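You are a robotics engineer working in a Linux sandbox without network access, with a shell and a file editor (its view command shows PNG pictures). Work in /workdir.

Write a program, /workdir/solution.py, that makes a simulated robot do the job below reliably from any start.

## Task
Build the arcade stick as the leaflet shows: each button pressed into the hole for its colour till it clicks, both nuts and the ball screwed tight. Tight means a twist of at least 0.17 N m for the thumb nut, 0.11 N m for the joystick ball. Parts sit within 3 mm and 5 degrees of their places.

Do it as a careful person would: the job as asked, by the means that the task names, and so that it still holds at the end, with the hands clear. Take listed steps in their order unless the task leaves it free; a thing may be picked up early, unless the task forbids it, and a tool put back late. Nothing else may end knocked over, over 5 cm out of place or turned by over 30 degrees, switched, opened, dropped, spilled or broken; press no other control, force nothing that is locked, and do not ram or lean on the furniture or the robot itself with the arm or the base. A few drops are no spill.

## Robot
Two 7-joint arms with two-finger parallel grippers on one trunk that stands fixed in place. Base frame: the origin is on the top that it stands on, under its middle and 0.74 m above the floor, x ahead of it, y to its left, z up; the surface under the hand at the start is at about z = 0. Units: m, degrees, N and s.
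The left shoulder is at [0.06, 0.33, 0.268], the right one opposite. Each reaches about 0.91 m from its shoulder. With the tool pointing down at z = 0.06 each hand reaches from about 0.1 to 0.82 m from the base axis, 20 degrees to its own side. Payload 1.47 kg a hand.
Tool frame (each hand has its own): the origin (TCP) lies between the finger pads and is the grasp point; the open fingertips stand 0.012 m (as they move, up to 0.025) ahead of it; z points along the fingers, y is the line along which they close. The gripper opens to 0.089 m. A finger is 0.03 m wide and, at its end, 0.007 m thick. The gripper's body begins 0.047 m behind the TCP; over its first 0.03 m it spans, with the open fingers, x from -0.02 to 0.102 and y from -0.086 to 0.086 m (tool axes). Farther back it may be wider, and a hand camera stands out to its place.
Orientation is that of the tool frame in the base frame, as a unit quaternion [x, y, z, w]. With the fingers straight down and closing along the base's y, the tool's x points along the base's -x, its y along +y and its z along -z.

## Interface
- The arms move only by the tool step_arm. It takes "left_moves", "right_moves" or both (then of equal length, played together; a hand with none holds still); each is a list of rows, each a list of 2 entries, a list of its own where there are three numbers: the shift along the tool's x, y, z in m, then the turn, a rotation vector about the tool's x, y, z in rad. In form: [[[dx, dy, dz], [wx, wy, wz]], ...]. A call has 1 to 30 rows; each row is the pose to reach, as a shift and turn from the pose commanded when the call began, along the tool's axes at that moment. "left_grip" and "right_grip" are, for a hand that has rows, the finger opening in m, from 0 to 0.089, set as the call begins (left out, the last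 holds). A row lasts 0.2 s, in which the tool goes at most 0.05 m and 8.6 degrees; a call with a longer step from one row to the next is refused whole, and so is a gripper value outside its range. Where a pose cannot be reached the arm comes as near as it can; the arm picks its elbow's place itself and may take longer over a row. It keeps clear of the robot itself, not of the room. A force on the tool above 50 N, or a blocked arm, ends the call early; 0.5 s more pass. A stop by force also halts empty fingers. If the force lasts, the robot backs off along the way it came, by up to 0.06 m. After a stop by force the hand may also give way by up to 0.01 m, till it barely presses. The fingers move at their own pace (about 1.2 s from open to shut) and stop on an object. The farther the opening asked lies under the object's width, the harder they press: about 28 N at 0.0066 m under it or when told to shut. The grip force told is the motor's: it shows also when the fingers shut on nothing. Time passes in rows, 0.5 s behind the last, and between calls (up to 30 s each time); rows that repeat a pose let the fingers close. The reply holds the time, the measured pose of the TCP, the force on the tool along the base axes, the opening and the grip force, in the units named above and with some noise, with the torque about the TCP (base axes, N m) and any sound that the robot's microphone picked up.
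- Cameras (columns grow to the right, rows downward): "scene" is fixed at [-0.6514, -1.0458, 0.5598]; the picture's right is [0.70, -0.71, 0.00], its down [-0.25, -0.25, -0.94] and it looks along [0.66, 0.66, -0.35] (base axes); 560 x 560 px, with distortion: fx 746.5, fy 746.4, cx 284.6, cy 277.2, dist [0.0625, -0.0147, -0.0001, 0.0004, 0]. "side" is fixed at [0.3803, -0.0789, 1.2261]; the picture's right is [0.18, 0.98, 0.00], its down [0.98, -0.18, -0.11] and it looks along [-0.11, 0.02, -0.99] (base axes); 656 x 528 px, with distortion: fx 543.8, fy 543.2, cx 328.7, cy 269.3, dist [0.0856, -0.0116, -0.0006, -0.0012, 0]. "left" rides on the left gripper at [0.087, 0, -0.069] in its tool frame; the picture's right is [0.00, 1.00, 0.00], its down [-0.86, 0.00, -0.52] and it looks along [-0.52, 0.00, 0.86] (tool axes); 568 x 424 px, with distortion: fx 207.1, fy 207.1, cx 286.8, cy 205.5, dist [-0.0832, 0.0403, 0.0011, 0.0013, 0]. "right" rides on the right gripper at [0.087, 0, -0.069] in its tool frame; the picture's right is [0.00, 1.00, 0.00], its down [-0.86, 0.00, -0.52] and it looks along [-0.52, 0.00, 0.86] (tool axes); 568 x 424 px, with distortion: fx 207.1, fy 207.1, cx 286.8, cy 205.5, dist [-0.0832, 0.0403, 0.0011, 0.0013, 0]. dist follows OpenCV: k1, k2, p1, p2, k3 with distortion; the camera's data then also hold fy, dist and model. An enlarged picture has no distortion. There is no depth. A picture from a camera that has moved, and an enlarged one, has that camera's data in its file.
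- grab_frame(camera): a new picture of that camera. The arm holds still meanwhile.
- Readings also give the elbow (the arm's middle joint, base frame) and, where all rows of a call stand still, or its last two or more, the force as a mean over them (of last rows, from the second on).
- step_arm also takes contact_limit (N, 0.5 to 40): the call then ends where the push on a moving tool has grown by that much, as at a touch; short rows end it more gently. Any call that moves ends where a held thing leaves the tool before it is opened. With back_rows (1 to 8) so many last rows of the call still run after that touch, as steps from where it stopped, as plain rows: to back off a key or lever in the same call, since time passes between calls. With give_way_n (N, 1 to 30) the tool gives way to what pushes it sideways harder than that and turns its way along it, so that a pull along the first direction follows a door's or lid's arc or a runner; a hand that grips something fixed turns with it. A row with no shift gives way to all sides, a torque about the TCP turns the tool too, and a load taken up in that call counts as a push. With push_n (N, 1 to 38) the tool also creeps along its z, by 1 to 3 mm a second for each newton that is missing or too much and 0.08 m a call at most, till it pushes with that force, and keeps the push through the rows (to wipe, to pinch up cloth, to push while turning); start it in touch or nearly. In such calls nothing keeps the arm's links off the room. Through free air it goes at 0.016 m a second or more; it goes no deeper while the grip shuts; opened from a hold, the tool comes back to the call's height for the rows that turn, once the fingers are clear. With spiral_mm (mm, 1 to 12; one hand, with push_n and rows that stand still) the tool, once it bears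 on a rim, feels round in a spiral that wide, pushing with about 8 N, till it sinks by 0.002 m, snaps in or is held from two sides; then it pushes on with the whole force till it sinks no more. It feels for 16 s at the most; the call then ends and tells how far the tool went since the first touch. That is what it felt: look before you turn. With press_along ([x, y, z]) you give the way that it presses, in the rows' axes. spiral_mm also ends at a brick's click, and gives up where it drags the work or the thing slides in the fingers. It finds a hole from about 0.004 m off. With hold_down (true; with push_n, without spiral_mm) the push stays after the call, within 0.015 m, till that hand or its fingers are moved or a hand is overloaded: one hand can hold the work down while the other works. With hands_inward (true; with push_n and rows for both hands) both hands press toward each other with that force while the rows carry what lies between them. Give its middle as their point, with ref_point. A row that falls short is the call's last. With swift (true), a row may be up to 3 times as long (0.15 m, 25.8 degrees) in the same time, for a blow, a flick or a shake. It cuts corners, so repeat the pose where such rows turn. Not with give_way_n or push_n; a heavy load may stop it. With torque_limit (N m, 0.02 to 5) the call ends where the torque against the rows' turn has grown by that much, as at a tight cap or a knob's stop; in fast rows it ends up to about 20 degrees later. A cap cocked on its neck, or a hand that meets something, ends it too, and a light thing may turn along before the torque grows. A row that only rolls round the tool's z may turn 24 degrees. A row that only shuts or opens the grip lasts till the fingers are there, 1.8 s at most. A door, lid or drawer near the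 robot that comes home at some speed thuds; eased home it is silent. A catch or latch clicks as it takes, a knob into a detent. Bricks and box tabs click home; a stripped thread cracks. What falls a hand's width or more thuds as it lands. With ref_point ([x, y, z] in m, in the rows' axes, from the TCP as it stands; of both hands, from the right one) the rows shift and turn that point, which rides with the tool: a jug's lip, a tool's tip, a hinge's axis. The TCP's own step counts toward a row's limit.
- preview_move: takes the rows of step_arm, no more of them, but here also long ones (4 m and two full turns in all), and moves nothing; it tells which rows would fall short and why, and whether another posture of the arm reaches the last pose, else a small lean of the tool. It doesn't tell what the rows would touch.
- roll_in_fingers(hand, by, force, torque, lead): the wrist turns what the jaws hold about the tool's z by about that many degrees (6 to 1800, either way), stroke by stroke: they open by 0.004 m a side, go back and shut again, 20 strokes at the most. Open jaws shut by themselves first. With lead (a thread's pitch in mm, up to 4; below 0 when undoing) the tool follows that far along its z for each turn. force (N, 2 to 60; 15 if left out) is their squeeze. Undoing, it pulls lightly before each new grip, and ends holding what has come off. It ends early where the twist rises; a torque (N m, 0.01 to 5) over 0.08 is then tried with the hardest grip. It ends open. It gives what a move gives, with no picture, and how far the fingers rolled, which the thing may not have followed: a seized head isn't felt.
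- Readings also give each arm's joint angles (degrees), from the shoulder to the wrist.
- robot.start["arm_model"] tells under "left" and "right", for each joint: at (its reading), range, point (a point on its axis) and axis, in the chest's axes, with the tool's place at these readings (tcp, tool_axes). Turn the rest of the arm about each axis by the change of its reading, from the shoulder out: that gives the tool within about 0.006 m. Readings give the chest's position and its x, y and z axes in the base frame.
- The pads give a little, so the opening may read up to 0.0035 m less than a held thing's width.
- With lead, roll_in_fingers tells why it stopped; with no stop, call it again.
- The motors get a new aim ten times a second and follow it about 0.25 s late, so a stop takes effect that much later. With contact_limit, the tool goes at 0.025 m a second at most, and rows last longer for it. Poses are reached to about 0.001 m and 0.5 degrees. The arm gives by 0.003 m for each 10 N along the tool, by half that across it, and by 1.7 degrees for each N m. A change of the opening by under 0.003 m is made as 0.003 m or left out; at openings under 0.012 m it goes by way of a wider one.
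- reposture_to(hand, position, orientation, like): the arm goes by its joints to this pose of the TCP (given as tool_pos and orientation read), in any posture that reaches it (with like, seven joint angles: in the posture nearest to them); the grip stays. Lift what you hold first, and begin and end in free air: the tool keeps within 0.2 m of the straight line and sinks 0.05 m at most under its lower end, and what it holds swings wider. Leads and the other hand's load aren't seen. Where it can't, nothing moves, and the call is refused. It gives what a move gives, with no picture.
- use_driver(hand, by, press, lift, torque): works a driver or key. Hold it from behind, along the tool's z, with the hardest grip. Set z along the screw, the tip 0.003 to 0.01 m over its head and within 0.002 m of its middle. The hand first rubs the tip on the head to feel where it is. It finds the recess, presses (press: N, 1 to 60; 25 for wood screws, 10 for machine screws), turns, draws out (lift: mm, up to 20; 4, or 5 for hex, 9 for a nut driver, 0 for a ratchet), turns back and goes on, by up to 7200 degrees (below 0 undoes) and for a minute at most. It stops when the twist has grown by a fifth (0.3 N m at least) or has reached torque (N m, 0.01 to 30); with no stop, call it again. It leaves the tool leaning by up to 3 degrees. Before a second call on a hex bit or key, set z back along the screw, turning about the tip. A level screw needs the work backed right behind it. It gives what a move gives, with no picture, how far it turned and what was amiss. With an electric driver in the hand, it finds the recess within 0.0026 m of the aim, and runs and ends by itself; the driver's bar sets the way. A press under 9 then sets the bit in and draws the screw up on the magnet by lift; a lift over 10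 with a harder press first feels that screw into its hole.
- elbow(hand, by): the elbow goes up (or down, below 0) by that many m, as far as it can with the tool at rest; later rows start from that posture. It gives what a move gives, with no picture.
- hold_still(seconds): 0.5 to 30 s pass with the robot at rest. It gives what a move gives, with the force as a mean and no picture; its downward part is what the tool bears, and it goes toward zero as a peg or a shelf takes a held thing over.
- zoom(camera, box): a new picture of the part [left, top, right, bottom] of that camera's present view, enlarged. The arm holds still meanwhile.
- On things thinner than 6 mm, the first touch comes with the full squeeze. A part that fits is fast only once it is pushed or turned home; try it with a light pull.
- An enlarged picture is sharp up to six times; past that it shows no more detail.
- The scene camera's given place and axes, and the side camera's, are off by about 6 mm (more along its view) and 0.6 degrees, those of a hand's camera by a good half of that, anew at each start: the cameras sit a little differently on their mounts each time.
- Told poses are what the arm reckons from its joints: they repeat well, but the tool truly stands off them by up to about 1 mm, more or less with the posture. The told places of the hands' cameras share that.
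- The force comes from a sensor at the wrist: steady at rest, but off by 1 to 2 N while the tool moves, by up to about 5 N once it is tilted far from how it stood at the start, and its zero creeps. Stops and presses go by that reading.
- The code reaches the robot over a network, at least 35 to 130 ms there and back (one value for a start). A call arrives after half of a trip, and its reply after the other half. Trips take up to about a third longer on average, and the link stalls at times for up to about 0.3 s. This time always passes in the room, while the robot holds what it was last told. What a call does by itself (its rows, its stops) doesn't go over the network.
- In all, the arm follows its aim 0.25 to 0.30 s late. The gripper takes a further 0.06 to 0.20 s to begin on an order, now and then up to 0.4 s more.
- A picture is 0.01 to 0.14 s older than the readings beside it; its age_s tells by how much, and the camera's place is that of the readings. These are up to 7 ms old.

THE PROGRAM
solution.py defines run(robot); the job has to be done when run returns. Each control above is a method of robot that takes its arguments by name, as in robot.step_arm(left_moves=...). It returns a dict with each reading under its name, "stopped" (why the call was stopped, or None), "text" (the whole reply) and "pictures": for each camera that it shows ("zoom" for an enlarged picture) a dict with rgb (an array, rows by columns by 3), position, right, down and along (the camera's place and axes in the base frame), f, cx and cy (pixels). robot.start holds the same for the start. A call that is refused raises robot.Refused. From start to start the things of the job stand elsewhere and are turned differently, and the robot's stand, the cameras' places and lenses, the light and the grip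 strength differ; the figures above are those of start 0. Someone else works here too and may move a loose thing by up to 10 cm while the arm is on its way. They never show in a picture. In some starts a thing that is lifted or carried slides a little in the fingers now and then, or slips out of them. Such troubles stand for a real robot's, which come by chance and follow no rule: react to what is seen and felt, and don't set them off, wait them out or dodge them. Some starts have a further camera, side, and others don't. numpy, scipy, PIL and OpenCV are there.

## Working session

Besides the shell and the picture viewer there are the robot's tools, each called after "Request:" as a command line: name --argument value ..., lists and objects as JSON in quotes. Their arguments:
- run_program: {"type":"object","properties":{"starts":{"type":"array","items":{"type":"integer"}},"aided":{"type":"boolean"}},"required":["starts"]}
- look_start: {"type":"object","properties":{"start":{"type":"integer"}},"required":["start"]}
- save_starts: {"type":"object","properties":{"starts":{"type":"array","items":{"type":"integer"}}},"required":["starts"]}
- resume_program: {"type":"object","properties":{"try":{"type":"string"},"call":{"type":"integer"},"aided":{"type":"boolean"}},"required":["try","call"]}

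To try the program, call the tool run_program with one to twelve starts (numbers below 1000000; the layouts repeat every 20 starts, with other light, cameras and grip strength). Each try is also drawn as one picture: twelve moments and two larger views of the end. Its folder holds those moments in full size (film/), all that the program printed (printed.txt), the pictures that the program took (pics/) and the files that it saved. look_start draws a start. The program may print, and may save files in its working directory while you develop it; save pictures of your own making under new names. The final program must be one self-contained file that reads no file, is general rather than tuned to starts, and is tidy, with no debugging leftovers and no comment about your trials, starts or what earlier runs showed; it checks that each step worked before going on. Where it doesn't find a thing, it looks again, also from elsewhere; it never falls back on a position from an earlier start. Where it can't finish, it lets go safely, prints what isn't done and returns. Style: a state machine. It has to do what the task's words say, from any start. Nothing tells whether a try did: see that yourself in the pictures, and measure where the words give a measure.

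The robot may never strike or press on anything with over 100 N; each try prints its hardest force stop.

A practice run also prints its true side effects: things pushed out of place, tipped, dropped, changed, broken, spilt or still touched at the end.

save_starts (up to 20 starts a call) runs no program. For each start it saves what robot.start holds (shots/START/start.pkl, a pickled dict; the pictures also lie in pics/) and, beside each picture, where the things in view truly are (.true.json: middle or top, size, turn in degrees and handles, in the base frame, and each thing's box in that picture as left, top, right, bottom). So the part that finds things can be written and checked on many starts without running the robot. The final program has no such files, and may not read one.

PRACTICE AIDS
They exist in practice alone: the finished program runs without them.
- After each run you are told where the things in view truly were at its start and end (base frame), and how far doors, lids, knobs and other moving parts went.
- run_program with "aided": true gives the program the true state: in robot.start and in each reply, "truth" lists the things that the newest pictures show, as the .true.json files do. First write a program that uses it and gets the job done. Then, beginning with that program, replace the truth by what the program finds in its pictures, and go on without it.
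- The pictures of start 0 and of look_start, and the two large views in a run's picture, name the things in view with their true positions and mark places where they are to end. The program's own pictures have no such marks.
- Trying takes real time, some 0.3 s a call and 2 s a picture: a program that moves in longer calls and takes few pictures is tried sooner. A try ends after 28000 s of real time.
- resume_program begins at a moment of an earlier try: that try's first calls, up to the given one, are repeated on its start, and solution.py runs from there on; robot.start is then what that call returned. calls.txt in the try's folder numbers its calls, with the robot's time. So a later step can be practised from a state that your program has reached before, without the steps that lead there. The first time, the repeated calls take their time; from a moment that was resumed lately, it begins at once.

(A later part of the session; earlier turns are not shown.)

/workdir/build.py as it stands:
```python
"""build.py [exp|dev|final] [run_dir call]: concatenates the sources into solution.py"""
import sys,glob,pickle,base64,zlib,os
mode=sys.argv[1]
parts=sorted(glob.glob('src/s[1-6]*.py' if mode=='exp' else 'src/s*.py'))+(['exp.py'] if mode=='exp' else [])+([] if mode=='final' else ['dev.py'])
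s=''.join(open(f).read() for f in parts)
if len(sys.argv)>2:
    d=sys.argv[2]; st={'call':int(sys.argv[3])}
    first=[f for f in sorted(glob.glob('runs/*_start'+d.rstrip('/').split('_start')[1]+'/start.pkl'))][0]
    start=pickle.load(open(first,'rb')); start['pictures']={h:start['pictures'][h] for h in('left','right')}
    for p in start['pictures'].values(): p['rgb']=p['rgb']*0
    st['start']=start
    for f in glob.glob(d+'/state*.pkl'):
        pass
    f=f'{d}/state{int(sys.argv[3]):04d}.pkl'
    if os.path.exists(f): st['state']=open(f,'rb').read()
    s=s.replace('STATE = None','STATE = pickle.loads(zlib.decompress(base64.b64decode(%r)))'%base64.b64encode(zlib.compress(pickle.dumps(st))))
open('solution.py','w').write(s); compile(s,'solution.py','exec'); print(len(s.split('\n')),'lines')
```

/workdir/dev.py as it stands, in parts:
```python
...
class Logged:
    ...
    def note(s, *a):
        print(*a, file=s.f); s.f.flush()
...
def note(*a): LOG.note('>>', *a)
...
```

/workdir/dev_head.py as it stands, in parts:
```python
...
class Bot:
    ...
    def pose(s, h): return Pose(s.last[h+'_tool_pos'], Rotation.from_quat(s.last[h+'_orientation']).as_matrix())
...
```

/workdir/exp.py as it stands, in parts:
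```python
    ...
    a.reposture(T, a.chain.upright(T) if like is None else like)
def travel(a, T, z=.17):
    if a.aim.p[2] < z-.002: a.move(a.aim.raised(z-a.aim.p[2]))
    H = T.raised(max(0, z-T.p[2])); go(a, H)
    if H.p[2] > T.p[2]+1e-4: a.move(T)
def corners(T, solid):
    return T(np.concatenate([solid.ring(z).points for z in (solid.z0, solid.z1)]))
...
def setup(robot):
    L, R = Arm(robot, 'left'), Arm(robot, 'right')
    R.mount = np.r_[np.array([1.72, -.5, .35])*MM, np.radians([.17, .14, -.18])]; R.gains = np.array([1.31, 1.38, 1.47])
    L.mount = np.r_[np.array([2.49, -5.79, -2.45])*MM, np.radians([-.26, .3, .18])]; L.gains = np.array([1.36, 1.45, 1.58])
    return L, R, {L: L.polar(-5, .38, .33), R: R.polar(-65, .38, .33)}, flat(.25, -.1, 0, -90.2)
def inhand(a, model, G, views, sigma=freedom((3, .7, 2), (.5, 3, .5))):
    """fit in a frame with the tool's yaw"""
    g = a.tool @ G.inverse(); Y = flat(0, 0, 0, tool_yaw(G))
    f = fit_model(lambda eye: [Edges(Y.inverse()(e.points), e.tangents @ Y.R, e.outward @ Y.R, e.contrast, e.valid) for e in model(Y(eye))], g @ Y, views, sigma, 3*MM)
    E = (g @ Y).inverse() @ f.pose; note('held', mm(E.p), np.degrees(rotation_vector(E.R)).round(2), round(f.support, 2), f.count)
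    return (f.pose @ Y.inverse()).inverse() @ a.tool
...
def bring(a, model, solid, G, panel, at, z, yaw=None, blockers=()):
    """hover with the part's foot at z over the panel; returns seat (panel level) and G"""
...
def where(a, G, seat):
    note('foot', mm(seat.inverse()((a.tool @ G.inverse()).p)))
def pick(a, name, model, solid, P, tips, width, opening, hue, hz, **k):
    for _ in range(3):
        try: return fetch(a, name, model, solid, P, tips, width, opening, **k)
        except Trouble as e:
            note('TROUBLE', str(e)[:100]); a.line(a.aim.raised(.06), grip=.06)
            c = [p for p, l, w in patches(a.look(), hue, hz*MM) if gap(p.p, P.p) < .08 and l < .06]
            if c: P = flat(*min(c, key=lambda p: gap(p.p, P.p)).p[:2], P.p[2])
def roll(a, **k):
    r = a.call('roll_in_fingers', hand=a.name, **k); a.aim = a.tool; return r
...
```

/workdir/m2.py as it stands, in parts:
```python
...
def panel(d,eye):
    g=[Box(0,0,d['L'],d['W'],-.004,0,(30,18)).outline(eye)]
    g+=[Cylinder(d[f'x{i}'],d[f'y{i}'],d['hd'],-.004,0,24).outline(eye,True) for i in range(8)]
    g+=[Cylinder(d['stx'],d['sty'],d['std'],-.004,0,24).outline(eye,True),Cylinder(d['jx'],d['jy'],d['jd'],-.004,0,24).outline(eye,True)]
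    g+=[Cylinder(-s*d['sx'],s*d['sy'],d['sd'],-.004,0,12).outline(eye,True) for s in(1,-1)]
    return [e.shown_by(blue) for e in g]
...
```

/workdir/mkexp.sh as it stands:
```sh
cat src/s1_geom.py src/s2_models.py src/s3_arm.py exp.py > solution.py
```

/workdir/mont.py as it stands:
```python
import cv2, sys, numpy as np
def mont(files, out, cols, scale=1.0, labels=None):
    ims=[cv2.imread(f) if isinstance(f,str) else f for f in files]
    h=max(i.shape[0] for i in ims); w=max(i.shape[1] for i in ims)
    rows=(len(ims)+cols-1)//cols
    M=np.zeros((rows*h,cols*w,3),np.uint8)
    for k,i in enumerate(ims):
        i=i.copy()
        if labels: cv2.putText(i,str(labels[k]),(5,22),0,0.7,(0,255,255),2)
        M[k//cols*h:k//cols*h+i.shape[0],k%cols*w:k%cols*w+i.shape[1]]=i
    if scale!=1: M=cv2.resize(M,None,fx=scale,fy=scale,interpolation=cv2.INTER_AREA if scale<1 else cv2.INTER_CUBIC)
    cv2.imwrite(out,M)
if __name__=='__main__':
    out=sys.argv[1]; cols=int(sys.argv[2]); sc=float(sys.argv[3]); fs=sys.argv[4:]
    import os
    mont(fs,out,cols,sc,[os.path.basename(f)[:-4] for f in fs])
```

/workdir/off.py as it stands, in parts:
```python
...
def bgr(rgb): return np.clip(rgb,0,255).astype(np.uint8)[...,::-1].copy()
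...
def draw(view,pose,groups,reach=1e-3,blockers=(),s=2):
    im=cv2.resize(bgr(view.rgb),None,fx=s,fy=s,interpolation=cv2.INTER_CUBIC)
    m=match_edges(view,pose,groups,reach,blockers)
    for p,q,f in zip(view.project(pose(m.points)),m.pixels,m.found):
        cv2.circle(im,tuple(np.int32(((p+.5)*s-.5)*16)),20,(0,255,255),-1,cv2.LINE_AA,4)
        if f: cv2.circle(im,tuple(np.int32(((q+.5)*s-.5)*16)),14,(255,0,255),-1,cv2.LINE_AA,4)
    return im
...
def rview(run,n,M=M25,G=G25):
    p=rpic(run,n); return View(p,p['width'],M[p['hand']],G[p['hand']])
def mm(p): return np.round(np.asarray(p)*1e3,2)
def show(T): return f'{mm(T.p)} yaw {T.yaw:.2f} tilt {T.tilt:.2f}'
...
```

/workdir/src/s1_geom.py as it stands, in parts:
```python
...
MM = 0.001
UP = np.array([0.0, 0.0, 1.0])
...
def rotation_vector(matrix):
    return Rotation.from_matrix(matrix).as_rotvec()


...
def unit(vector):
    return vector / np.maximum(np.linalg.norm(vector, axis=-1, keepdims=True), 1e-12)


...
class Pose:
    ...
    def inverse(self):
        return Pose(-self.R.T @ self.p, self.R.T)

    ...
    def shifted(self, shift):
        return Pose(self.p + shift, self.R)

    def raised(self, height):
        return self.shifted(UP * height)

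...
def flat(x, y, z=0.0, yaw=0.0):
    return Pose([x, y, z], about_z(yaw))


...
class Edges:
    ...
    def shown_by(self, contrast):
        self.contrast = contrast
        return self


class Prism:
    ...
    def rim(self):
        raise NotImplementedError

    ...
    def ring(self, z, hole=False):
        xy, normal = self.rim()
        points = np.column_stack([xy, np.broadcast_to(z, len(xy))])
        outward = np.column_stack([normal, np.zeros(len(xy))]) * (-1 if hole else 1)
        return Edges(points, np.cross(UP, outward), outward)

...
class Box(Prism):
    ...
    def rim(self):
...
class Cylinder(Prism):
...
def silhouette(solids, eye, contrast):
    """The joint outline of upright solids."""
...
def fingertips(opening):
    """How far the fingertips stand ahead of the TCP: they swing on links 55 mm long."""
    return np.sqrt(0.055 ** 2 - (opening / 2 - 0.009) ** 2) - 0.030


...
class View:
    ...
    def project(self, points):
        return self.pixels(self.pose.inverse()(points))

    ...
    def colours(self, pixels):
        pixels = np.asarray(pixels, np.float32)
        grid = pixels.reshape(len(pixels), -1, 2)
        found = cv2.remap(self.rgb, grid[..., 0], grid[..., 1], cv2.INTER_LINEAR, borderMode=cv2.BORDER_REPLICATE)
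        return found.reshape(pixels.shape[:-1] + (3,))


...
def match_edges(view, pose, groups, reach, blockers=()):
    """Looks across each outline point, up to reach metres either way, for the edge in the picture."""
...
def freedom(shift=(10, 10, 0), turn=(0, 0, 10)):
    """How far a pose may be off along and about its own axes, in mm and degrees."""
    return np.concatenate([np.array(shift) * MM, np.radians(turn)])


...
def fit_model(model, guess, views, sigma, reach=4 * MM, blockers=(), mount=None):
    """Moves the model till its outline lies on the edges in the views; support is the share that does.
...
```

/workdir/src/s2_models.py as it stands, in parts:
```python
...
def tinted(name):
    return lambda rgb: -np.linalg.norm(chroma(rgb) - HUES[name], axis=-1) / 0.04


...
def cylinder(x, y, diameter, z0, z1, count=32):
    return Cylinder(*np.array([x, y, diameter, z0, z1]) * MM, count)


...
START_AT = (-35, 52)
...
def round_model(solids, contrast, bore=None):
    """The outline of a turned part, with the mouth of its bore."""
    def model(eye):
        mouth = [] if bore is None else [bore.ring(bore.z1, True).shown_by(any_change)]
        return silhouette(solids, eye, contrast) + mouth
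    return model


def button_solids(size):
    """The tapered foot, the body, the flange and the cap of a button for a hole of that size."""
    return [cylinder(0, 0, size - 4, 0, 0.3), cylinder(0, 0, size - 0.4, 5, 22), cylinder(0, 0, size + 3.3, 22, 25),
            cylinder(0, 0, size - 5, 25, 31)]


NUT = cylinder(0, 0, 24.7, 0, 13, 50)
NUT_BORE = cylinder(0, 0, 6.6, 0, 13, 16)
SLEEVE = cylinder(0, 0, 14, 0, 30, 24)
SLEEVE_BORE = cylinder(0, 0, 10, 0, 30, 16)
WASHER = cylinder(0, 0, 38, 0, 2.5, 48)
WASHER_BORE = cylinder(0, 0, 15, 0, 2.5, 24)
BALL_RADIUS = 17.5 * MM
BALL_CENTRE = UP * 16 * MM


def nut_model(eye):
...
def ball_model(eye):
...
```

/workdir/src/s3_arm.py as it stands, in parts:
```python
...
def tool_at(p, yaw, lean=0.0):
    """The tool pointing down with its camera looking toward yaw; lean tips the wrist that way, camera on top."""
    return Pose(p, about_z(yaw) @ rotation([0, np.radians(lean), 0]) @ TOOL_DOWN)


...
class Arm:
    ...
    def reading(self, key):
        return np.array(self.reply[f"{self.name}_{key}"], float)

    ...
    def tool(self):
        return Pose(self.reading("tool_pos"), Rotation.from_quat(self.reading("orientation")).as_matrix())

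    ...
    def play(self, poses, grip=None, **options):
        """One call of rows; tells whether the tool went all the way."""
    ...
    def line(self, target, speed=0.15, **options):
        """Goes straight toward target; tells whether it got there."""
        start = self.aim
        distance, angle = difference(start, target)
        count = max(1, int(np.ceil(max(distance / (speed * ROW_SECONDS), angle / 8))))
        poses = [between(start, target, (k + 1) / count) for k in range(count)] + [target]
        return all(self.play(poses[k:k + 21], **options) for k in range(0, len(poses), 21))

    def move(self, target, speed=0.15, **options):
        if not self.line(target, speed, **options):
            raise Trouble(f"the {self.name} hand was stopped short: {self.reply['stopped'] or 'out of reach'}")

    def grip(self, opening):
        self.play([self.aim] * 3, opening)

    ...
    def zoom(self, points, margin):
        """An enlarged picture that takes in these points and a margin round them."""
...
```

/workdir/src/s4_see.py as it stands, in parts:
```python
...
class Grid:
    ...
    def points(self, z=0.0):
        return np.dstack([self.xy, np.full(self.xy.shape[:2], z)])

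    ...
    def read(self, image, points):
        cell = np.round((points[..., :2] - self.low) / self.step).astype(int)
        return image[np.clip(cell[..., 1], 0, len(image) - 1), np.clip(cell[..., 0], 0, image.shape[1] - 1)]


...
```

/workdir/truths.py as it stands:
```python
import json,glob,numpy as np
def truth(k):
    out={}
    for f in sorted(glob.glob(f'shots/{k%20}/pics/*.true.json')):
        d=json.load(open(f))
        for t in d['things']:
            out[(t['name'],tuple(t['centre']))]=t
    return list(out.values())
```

View /workdir/my/a.png

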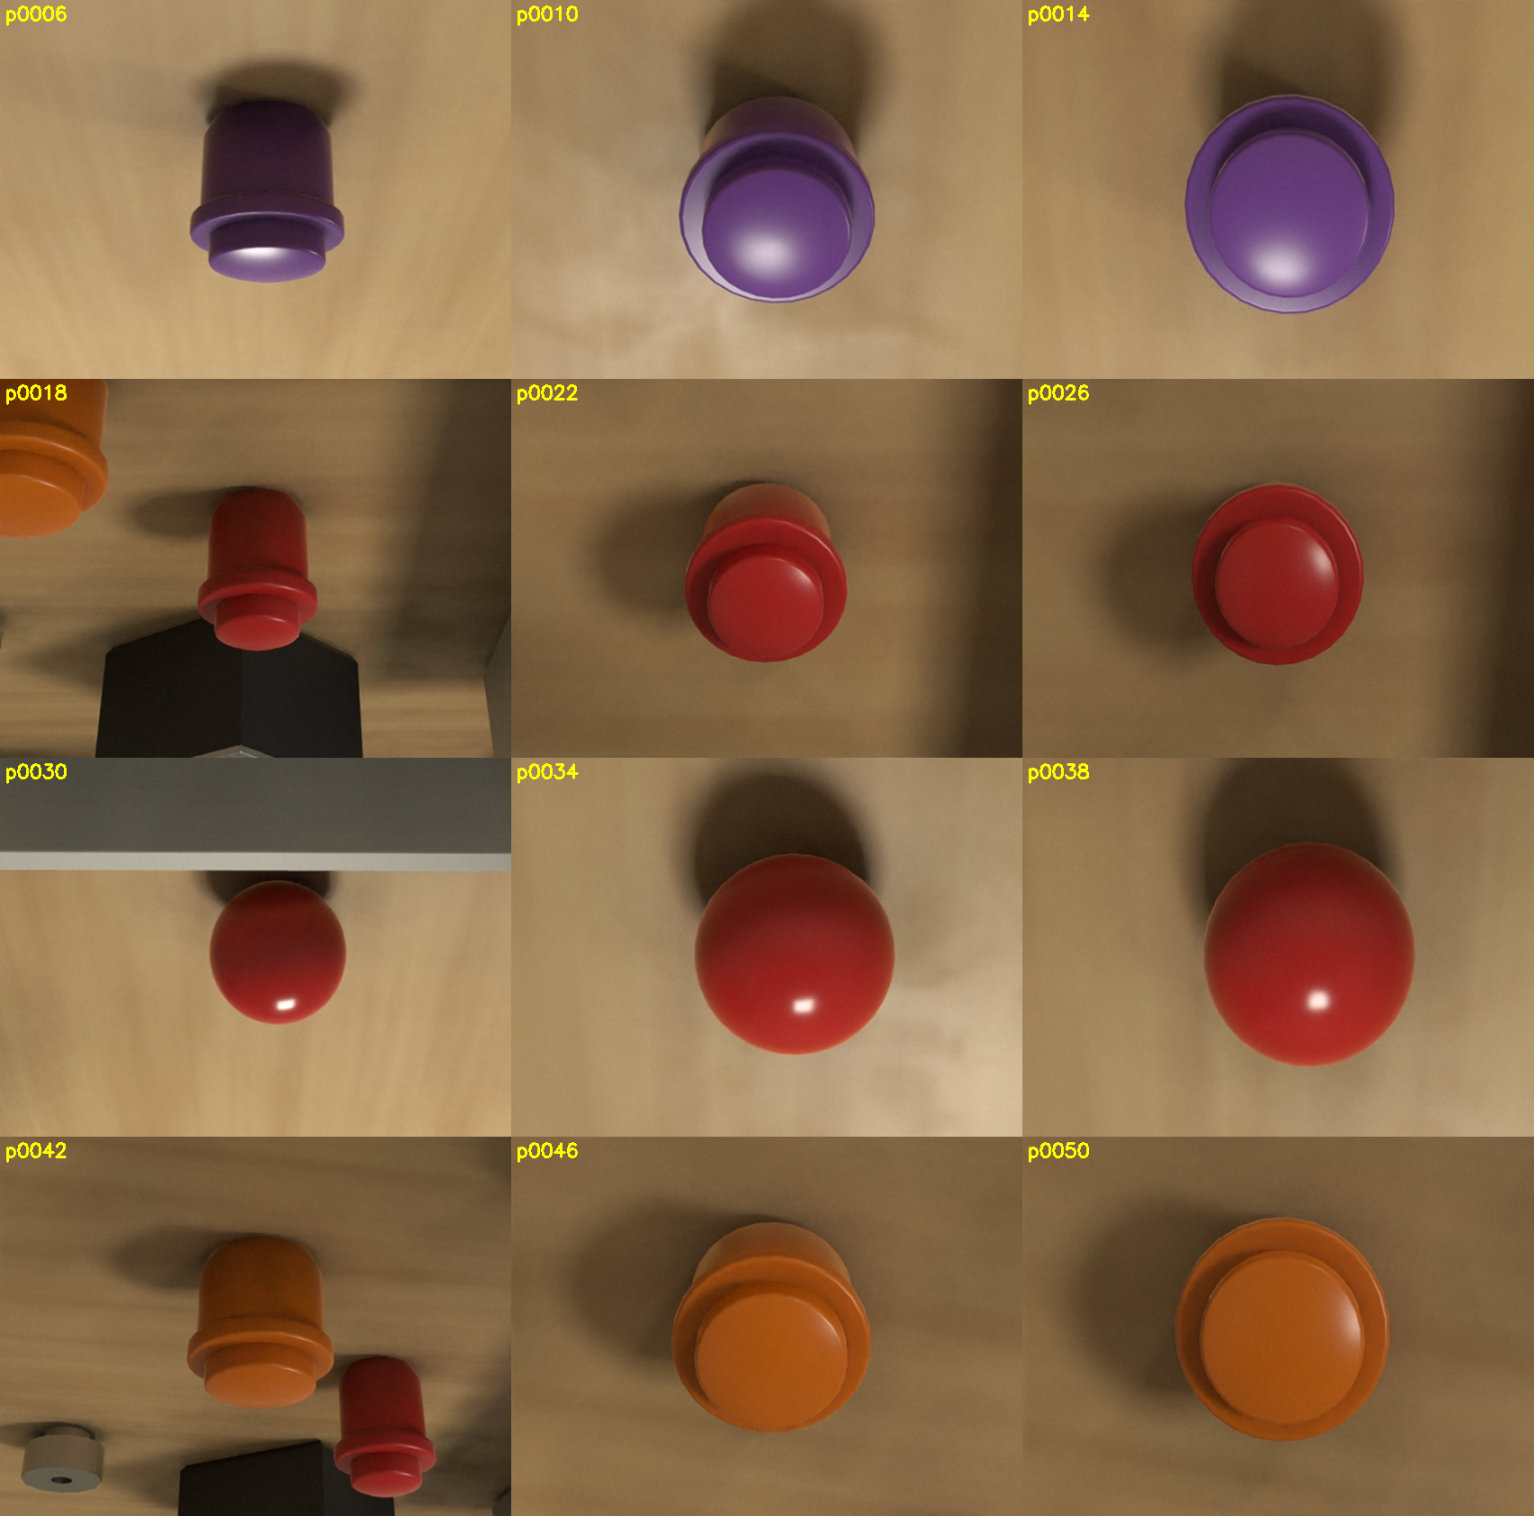

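```bash
cd /workdir && cat >> off.py <<'E'
def dims(make,p0,views,pose,free=(1,1,.3),reach=(3,2,1.2,.8),prior=3.):
    """fit shape parameters p (mm) and the place; make(p) -> model"""
    x=np.r_[p0,0,0,0].astype(float); n=len(p0); x0=x.copy()
    for r in reach:
        P=pose.shifted(x[n:]*MM); eyes=[P.inverse()(v.pose.p) for v in views]
        ms=[match_edges(v,P,make(x[:n])(e),r*MM) for v,e in zip(views,eyes)]
        def err(y):
            Q=pose.shifted(y[n:]*MM); out=[]
            for v,e,m in zip(views,eyes,ms):
                pts=np.concatenate([g.points for g in make(y[:n])(e)])
                if len(pts)<=m.index.max(): return np.full(N,1e3)
                out.append((np.sum((v.project(Q(pts[m.index]))-m.pixels)*m.normals,1)/m.scale*1e3)[m.found]/.1)
            return np.concatenate(out+[(y[:n]-x0[:n])/prior,y[n:]/np.array(free)/3])
        N=sum(m.found.sum() for m in ms)+len(x)
        x=least_squares(err,x,loss='soft_l1',diff_step=None).x
    return x[:n].round(2),pose.shifted(x[n:]*MM),np.median(np.abs(err(x)))*.1
E
cat > t1.py <<'E'
exec(open('off.py').read())
r='020_start25'
def solids(p): return [cylinder(0,0,p[0],0,.01,48),cylinder(0,0,p[1],p[2],p[4],48),cylinder(0,0,p[3],p[4],p[5],48),cylinder(0,0,p[6],p[5],p[7],48)]
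ims=[]
for ns,hue,P,p0 in (((6,10,14),'purple',flat(.234,-.59),[24,29.5,5.5,33,20.5,24.5,25,30]),((42,46,50),'orange',flat(.445,-.132),[24,29.5,5.5,33,20.5,24.5,25,30]),((18,22,26),'red',flat(.4,-.072),[18,23.5,5.5,27,20.5,24.5,19,30])):
    vs=[rview(r,n) for n in ns]
    def make(p):
        S=solids(p); m=round_model(S,tinted(hue))
        return lambda eye: m(eye)+[S[3].ring(S[3].z1).where(np.sum(S[3].ring(0).outward*(eye-S[3].ring(0).points),1)>0).shown_by(any_change)]
    p,Q,e=dims(make,p0,vs,P); print(hue,p,show(Q),e)
    ims+=[draw(v,Q,make(p)(Q.inverse()(v.pose.p)),.8*MM,s=1.6)[100:600,200:700] for v in vs[:2]]
vs=[rview(r,n) for n in (30,34,38)]
def make(p):
    def m(eye):
        global BALL_RADIUS,BALL_CENTRE
        BALL_RADIUS=p[0]*MM; BALL_CENTRE=UP*p[1]*MM; return ball_model(eye)
    return m
print(dims(make,[17.5,16],vs,flat(.088,-.147),(3,3,.01))[::2])
mont(ims,'my/a.png',3)
E
python3 t1.py
```

```text
purple [23.86 29.46  5.43 32.98 20.53 24.53 25.06 30.08] [ 233.77 -591.3     0.7 ] yaw 0.00 tilt 0.00 0.10092039421713145
orange [24.  29.5  5.5 33.  20.5 24.5 25.  30. ] [ 445. -132.    0.] yaw 0.00 tilt 0.00 0.30287176837114727
red [17.98 23.4   5.41 26.93 20.53 24.53 18.94 29.64] [400.64 -71.43  -0.13] yaw 0.00 tilt 0.00 0.15816090182154335
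(array([17.34, 15.92]), np.float64(0.08503986569496622))
```

View /workdir/my/a.png

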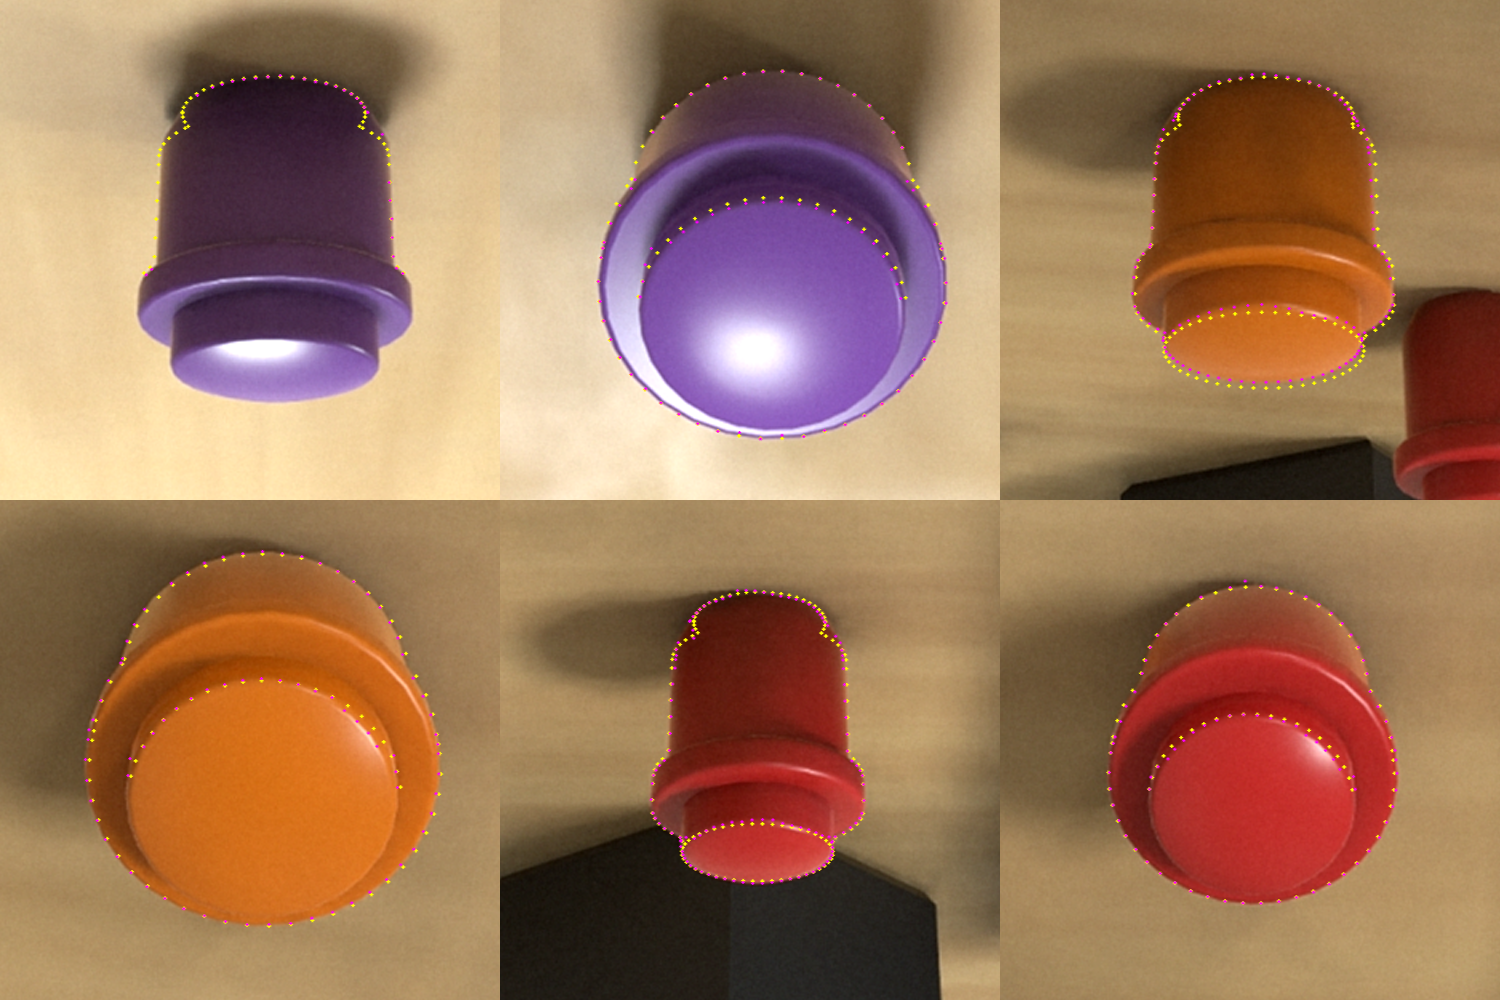

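```bash
cd /workdir && cat > t1.py <<'E'
exec(open('off.py').read())
r='020_start25'
gripper_solids=lambda o:[]
class Cyl(Cylinder):
    def flanks(s,eye):
        c=Cylinder(*s.centre,2*s.radius,0,.0101); e=c.flanks(eye); e.points[:,2]=s.z0+(s.z1-s.z0)*e.points[:,2]/.0101; return e
def cy(d,z0,z1): return Cyl(0,0,d*MM,z0*MM,z1*MM,48)
def solids(p): return [cy(p[0],0,.01),cy(p[1],p[2],p[4]),cy(p[3],p[4],p[5]),cy(p[6],p[5],p[7])]
for ns,hue,P,p0 in (((6,10,14),'purple',flat(.234,-.591),[24,29.5,5.5,33,20.3,24.3,25,29.6]),((42,46,50),'orange',flat(.445,-.132),[24,29.5,5.5,33,20.3,24.3,25,29.6]),((18,22,26),'red',flat(.4,-.072),[18,23.5,5.5,27,20.3,24.3,19,29.6])):
  for sel in (ns[:1],ns):
    vs=[rview(r,n) for n in sel]
    def make(p):
        S=solids(p)
        def m(eye):
            g=silhouette(S,eye,tinted(hue)); f=S[0].ring(0); front=np.sum(f.outward*unit((eye-f.points)*[1,1,0]),1)
            g[0].where(front>.7); g[1].where(np.zeros(10,bool)); g[2].where(np.abs(front)<.35 if eye[2]<np.hypot(*eye[:2]) else front>-2)
            return g+[S[3].ring(S[3].z1).where(front>0).shown_by(any_change),S[2].ring(S[2].z1).where(front>0).shown_by(any_change)]
        return m
    p,Q,e=dims(make,p0,vs,P,(3,3,.05 if len(sel)==1 else .5),(1.2,.8,.6)); print(hue,len(sel),p,show(Q),e)
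E
python3 t1.py
```

```text
purple 1 [22.5  29.21  4.74 33.18 21.2  24.61 24.58 29.84] [ 232.6 -591.5    0. ] yaw 0.00 tilt 0.00 0.0943283117548761
purple 3 [22.21 29.29  5.59 33.05 21.17 24.56 24.18 29.8 ] [ 233.82 -591.33    0.45] yaw 0.00 tilt 0.00 0.11095583745980009
orange 1 [21.39 28.52  5.62 32.97 21.57 24.62 24.77 29.85] [ 445.5  -133.77   -0.  ] yaw 0.00 tilt 0.00 0.0757641305727581
orange 3 [22.49 28.93  4.29 33.2  21.51 24.5  24.9  29.85] [ 445.31 -131.67   -0.73] yaw 0.00 tilt 0.00 0.15291591886293038
red 1 [14.03 22.67  5.91 26.91 21.76 24.85 18.99 30.15] [400.64 -73.58  -0.  ] yaw 0.00 tilt 0.00 0.09435894667286018
red 3 [14.89 23.    5.27 27.14 21.78 24.93 18.78 30.35] [400.54 -71.45  -0.84] yaw 0.00 tilt 0.00 0.12432730508990508
```

```bash
cd /workdir && cat > t1.py <<'E'
exec(open('off.py').read())
r='020_start25'; ims=[]
for n,P in ((6,flat(.2335,-.5914)),(42,flat(.4453,-.1322)),(18,flat(.4006,-.072))):
    v=rview(r,n); d=unit((P.p-v.pose.p)*[1,1,0]); s=np.cross(UP,d); k=-6 if n==18 else 0
    U,Z=np.meshgrid(np.arange(-20,20,.07),np.arange(42,-10,-.07)); im=bgr(v.colours(v.project(P.p+U[...,None]*MM*s+Z[...,None]*MM*UP))*1.2)
    def px(p):
        ray=p-v.pose.p; t=((P.p-v.pose.p)@d)/(ray@d); q=v.pose.p+ray*t[:,None]-P.p; return np.c_[(q@s*1e3+20)/.07,(42-q[:,2]*1e3)/.07]
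    for dia,z in ((22,0),(29.3,5),(33,20),(33,24),(25,24),(25,29.5)):
        for q in px(P(cylinder(0,0,dia+k,z,z,40).ring(z*MM).points)): cv2.circle(im,tuple(np.int32(q)),1,(0,255,0),-1)
    ims.append(im)
mont(ims,'my/a.png',3)
E
python3 t1.py
```

```text
(no output)
```

View /workdir/my/a.png

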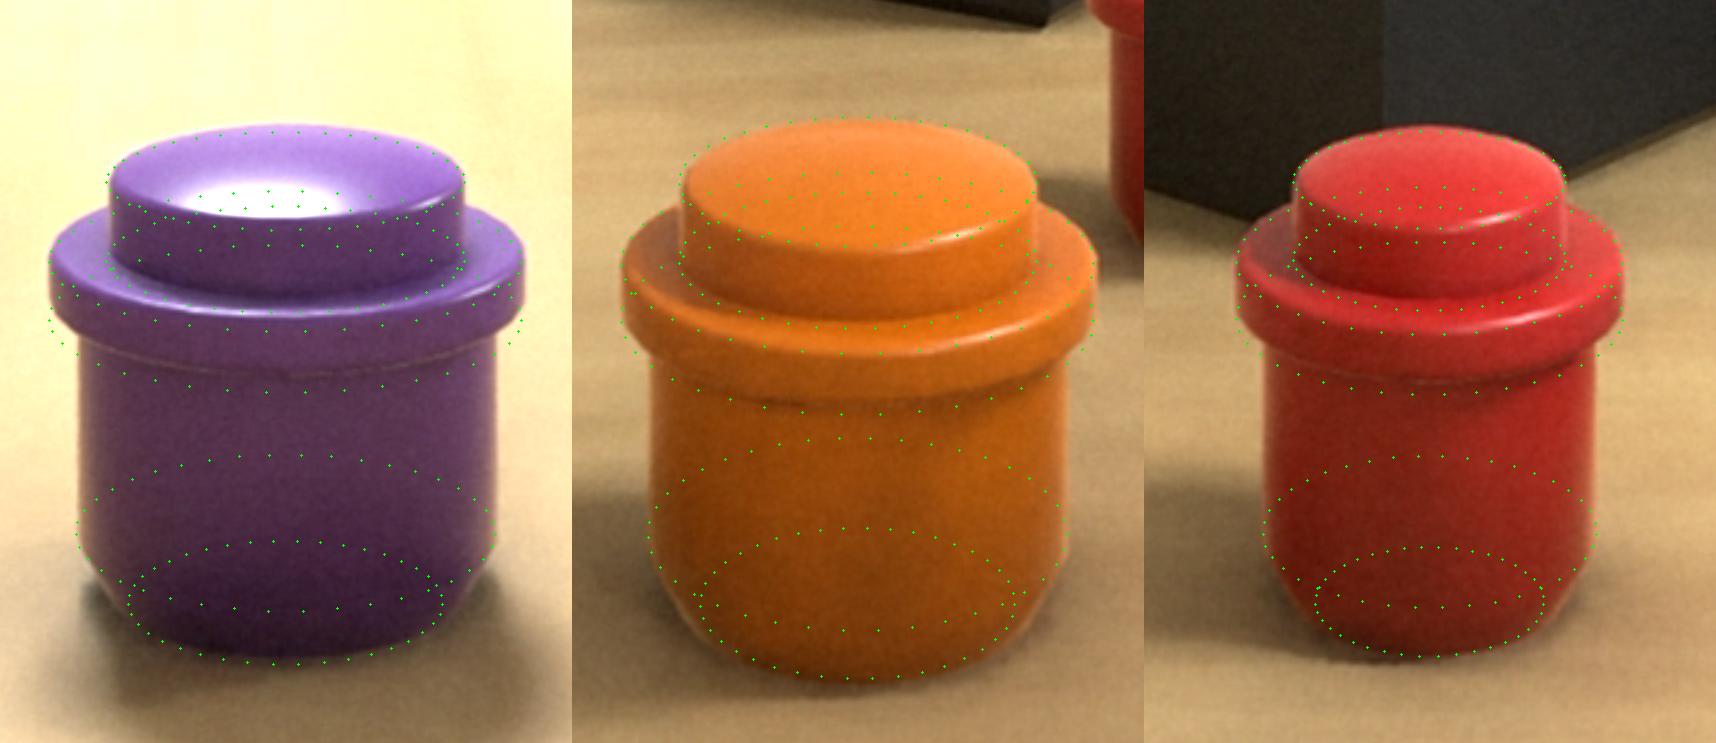

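```bash
cd /workdir && python3 - <<'E'
s=open('src/s2_models.py').read()
a=s.index("def button_solids"); b=s.index("NUT = ")
s=s[:a]+'''def button_solids(size):
    """The body, the flange and the cap of a button for a hole of that size."""
    return [cylinder(0, 0, size - 0.6, 5.2, 21), cylinder(0, 0, size + 3, 21, 24.4), cylinder(0, 0, size - 5.2, 24.4, 30)]


def button_model(size, hue):
    solids = button_solids(size)

    def model(eye):
        facing = np.sum(solids[2].rim()[1] * eye[:2], axis=1) > 0
        rims = [solid.ring(solid.z1).where(facing).shown_by(any_change) for solid in solids[1:]]
        return silhouette(solids, eye, tinted(hue)) + rims
    return model


'''+s[b:]
s=s.replace("BALL_RADIUS = 17.5 * MM","BALL_RADIUS = 17.35 * MM")
open('src/s2_models.py','w').write(s)
E
cat > t1.py <<'E'
exec(open('off.py').read())
r='019_start25'; ims=[]
for hue,size,ns in (('orange',30,(289,291,295,302)),('red',24,(318,320,324,331)),('grey',30,(347,349,353,360))):
    m=button_model(size,hue)
    for n in ns:
        v=rview(r,n)
        if n in ns[:2]:
            P=flat(*{'orange':(.445,-.132),'red':(.4,-.072),'grey':(.274,-.311)}[hue]); f=fit_model(m,P,[v],freedom((5,5,2),(0,0,0)),3*MM); print(hue,n,show(f.pose),round(f.support,2),f.count)
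        else:
            G=tool_at(UP*(24.4*MM+fingertips(v.opening)),0); g=v.tool@G.inverse()
            f=fit_model(m,g,[v],freedom((3,.7,2),(.5,3,0)),3*MM); E=g.inverse()@f.pose; print(hue,n,mm(E.p),np.degrees(rotation_vector(E.R)).round(2),round(f.support,2),f.count)
        if n!=ns[0]: ims.append(draw(v,f.pose,m(f.pose.inverse()(v.pose.p)),.8*MM,s=1.3)[30:500,130:610])
mont(ims,'my/a.png',3)
E
python3 t1.py
```

```text
orange 289 [ 446.12 -132.6     0.53] yaw 0.00 tilt 0.00 0.87 61
orange 291 [ 446.09 -132.53    0.5 ] yaw 0.00 tilt 0.00 0.8 59
orange 295 [-0.6   0.49 -0.74] [ 0.   -0.37 -0.  ] 0.85 44
orange 302 [-0.94  0.46 -0.82] [0.08 1.44 0.  ] 0.69 37
red 318 [401.17 -71.97   0.97] yaw 0.00 tilt 0.00 0.88 63
red 320 [401.34 -72.12   0.11] yaw 0.00 tilt 0.00 0.82 63
red 324 [-0.79  0.52 -1.28] [-0.06  1.84 -0.  ] 0.86 43
red 331 [-0.84  0.55 -1.32] [ 0.05  1.84 -0.  ] 0.82 41
grey 347 [ 275.21 -311.65    0.85] yaw 0.00 tilt 0.00 0.9 63
grey 349 [ 274.96 -311.91    0.29] yaw 0.00 tilt 0.00 0.95 70
grey 353 [-0.92  0.41 -1.05] [-0.17  2.18 -0.  ] 0.83 45
grey 360 [-0.81  0.5  -0.83] [-0.14  1.18 -0.  ] 0.51 27
```

View /workdir/my/a.png

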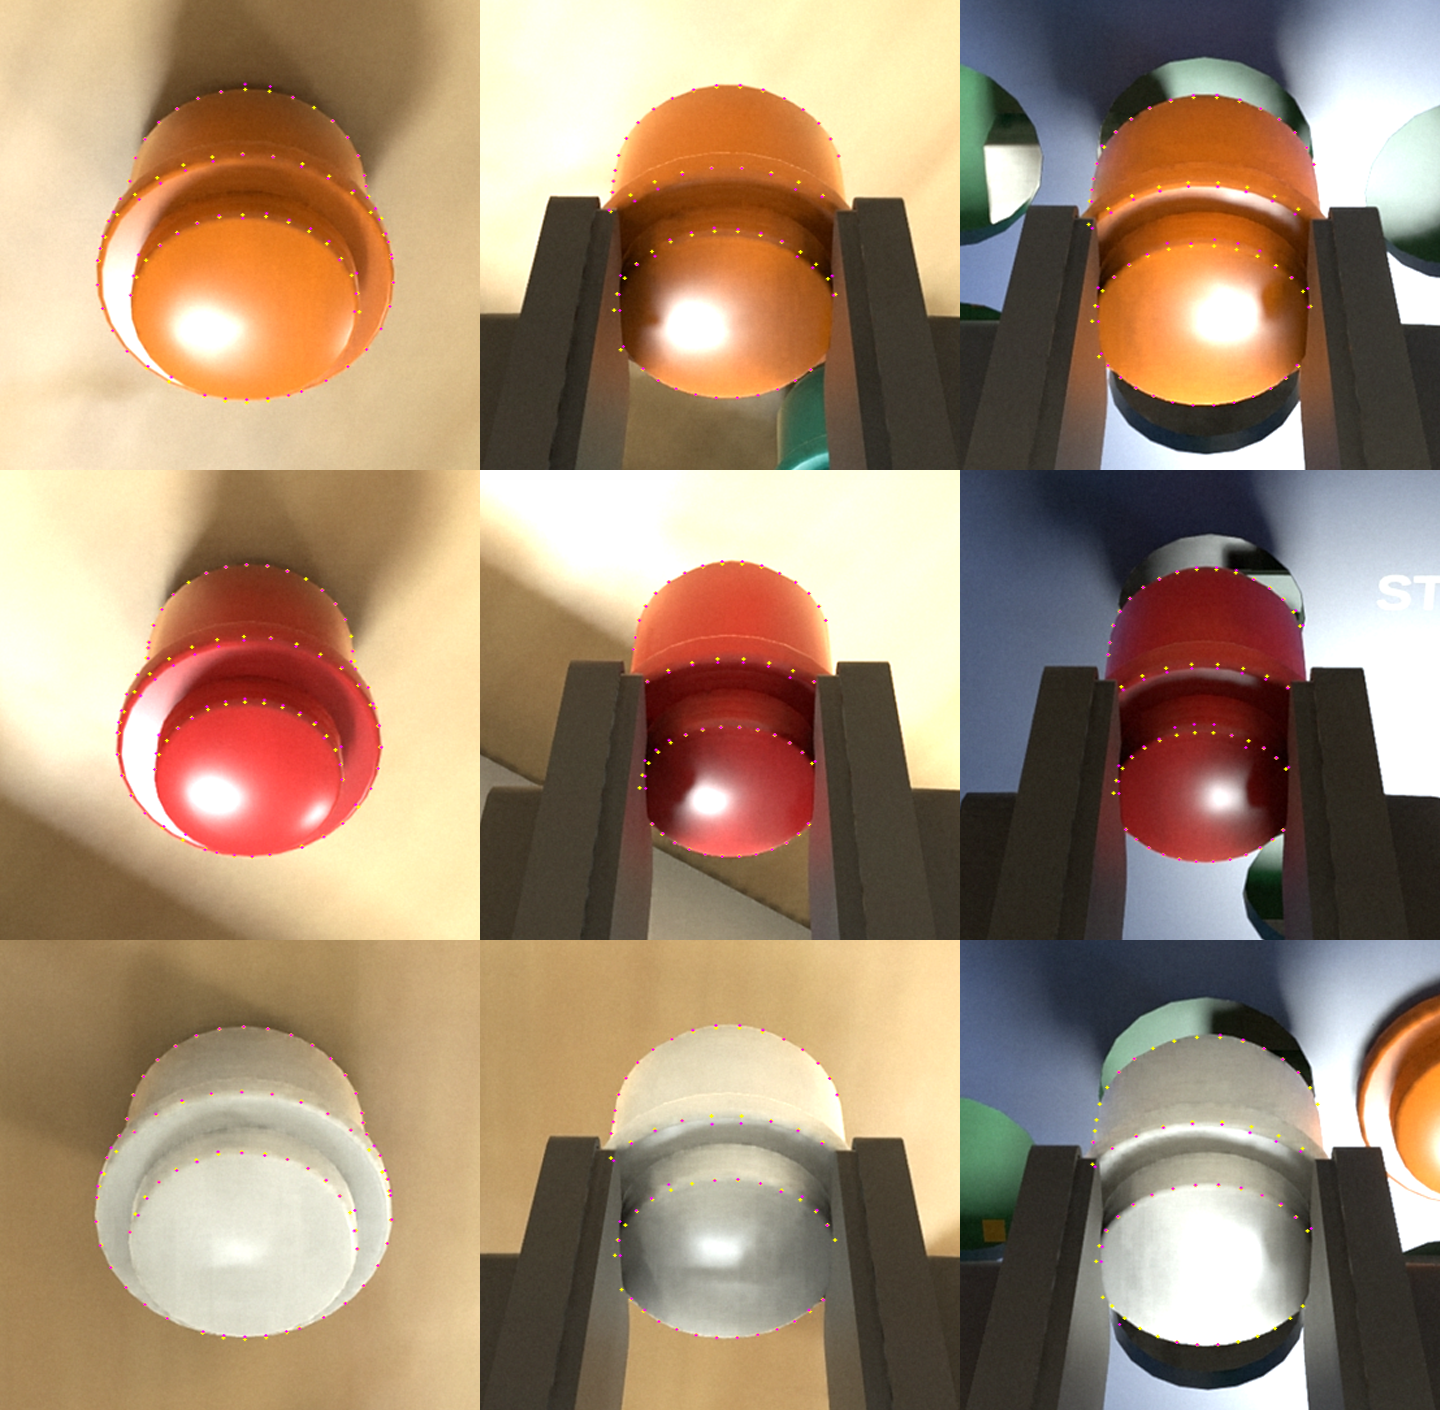

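```bash
cd /workdir
sed -i 's/def travel(a, T, z=.17)/def travel(a, T, z=.2)/' exph.py
cat > exp1.py <<'E'
def run(robot):
    L, R, park, case = setup(robot); panel = flat(.251, -.1006, .0503, -89.9); a = R
    solid = cylinder(0, 0, 35, 0, 34); G = tool_at(UP*(8*MM+fingertips(.034)), 0)
    a.grip(.044); H = a.tool @ G.inverse(); f = fit_model(ball_model, H, [a.zoom(corners(H, solid), 10*MM)], freedom((3, 3, 2), (0, 0, 0))); note('ball', show(f.pose), f.support)
    a.move(flat(*f.pose.p, H.yaw) @ G)
    for k in range(3):
        r = roll(a, by=1800, torque=.17, lead=1)
        f = fit_model(ball_model, a.tool @ G.inverse(), [a.zoom(corners(a.tool @ G.inverse(), solid), 15*MM)], freedom((3, 3, 2), (0, 0, 0))); note('ball', show(f.pose), f.support)
        if 'twist' in r['text']: break
    a.grip(.05); a.move(a.aim.raised(.04))
    def button(P, hue, size, at, how):
        model = button_model(size, hue); solid = cylinder(0, 0, size+3.4, 0, 31)
        G0 = tool_at(UP*(25*MM+fingertips((size-6)*MM)), 0)
        pick(a, 'button', model, solid, P, 25, size-6, 45, hue, 25)
        seat, G = bring(a, model, solid, G0, panel, at, .004, yaw=180)
        G = inhand(a, model, G0, [a.zoom(corners(seat, solid), 15*MM)], freedom((3, .7, 1), (0, 0, 0)))
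        a.move(seat.raised(.002) @ G); a.line(seat.raised(-.024) @ G, contact_limit=6); where(a, G, seat); a.zoom(corners(seat, solid), 15*MM)
        if how == 'steps':
            T = a.aim
            for k in range(1, 30):
                a.play([T.raised(-k*.001)]*2)
                if a.reading('ft_force')[2] > 36: break
        elif how == 'limit':
            a.line(seat.raised(-.04) @ G, contact_limit=38)
        else: a.play([a.aim]*12, push_n=38)
        where(a, G, seat); a.zoom(corners(seat, solid), 15*MM); a.aim = a.tool
        a.line(a.aim.raised(.004), contact_limit=3); where(a, G, seat)
        a.grip(.03); a.line(a.aim.raised(.04)); a.zoom(corners(seat, solid), 15*MM)
    def press(at):
        seat = flat(*panel(np.array([*at, 0])*MM), 180); a.grip(0); T = seat @ tool_at(UP*(.010+fingertips(0)), 0)
        travel(a, T.raised(.01)); a.line(T.raised(-.01), contact_limit=3); note('top', mm(a.tool.p-T.p)); a.play([a.aim]*10, push_n=38); note('top', mm(a.tool.p-T.p)); a.line(T.raised(.03))
    for job in (lambda: button(flat(.375, -.195), 'teal', 30, (99, 14), 'steps'), lambda: button(flat(.469, -.296), 'purple', 30, (61, -20), 'limit'), lambda: button(flat(.234, -.59), 'purple', 30, (23, -20), 'push'),
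                lambda: press((61, 20)), lambda: press((23, 20)), lambda: press(START_AT), lambda: press((99, 14))):
        try: job()
        except Exception as e: note('FAILED', repr(e)[:200])
E
cat exph.py exp1.py > exp.py; python3 build.py exp runs/019_start25 445
```

```text
1017 lines
```

Request:
resume_program --try "019_start25" --call 445

```text
start 25: the program ran to its end; ended at 925 s after 129 calls; force stops 0; side effects: none; picture: runs/021_start25/film.png
truly, at the start (base frame, m): circuit board middle [0.448, 0.173, 0.018], turned 166.0 degrees; joystick unit middle [0.407, 0.025, 0.039], turned 130.0 degrees; button panel middle [0.226, 0.211, 0.026], turned -100.0 degrees; shaft sleeve middle [0.502, -0.367, 0.015], turned -168.0 degrees; dust washer middle [0.404, -0.475, 0.019], turned -90.0 degrees; thumb nut middle [0.156, -0.484, 0.007], turned 28.0 degrees; thumb nut middle [0.484, -0.001, 0.007], turned -60.0 degrees; orange arcade button middle [0.445, -0.131, 0.015], turned 175.0 degrees; teal arcade button middle [0.375, -0.195, 0.015], turned -122.0 degrees; white arcade button middle [0.274, -0.311, 0.015], turned 132.0 degrees; purple arcade button middle [0.234, -0.59, 0.015], turned 36.0 degrees; teal arcade button middle [0.13, -0.239, 0.015], turned 89.0 degrees; purple arcade button middle [0.469, -0.296, 0.015], turned 174.0 degrees; orange arcade button middle [0.19, -0.375, 0.015], turned 162.0 degrees; white arcade button middle [-0.009, -0.427, 0.015], turned 128.0 degrees; start button middle [0.4, -0.071, 0.015], turned 77.0 degrees
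truly, at the end (base frame, m): circuit board middle [0.251, -0.141, 0.018], turned -90.0 degrees; joystick unit middle [0.244, -0.016, 0.047], turned 1.0 degrees; button panel middle [0.252, -0.101, 0.048], turned -90.0 degrees; shaft sleeve middle [0.244, -0.016, 0.06], turned -91.0 degrees; dust washer middle [0.244, -0.016, 0.051], turned -12.0 degrees; thumb nut middle [0.156, -0.484, 0.007], turned 28.0 degrees; thumb nut middle [0.314, 0.021, 0.057], turned 49.0 degrees; orange arcade button middle [0.272, -0.162, 0.045], turned 147.0 degrees; teal arcade button middle [0.266, -0.199, 0.045], turned -146.0 degrees; white arcade button middle [0.272, -0.124, 0.045], turned 127.0 degrees; purple arcade button middle [0.232, -0.124, 0.046], turned 93.0 degrees; teal arcade button middle [0.13, -0.239, 0.015], turned 89.0 degrees; purple arcade button middle [0.231, -0.162, 0.045], turned 170.0 degrees; orange arcade button middle [0.19, -0.375, 0.015], turned 162.0 degrees; white arcade button middle [-0.009, -0.427, 0.015], turned 128.0 degrees; start button middle [0.304, -0.066, 0.046], turned 40.0 degrees
```

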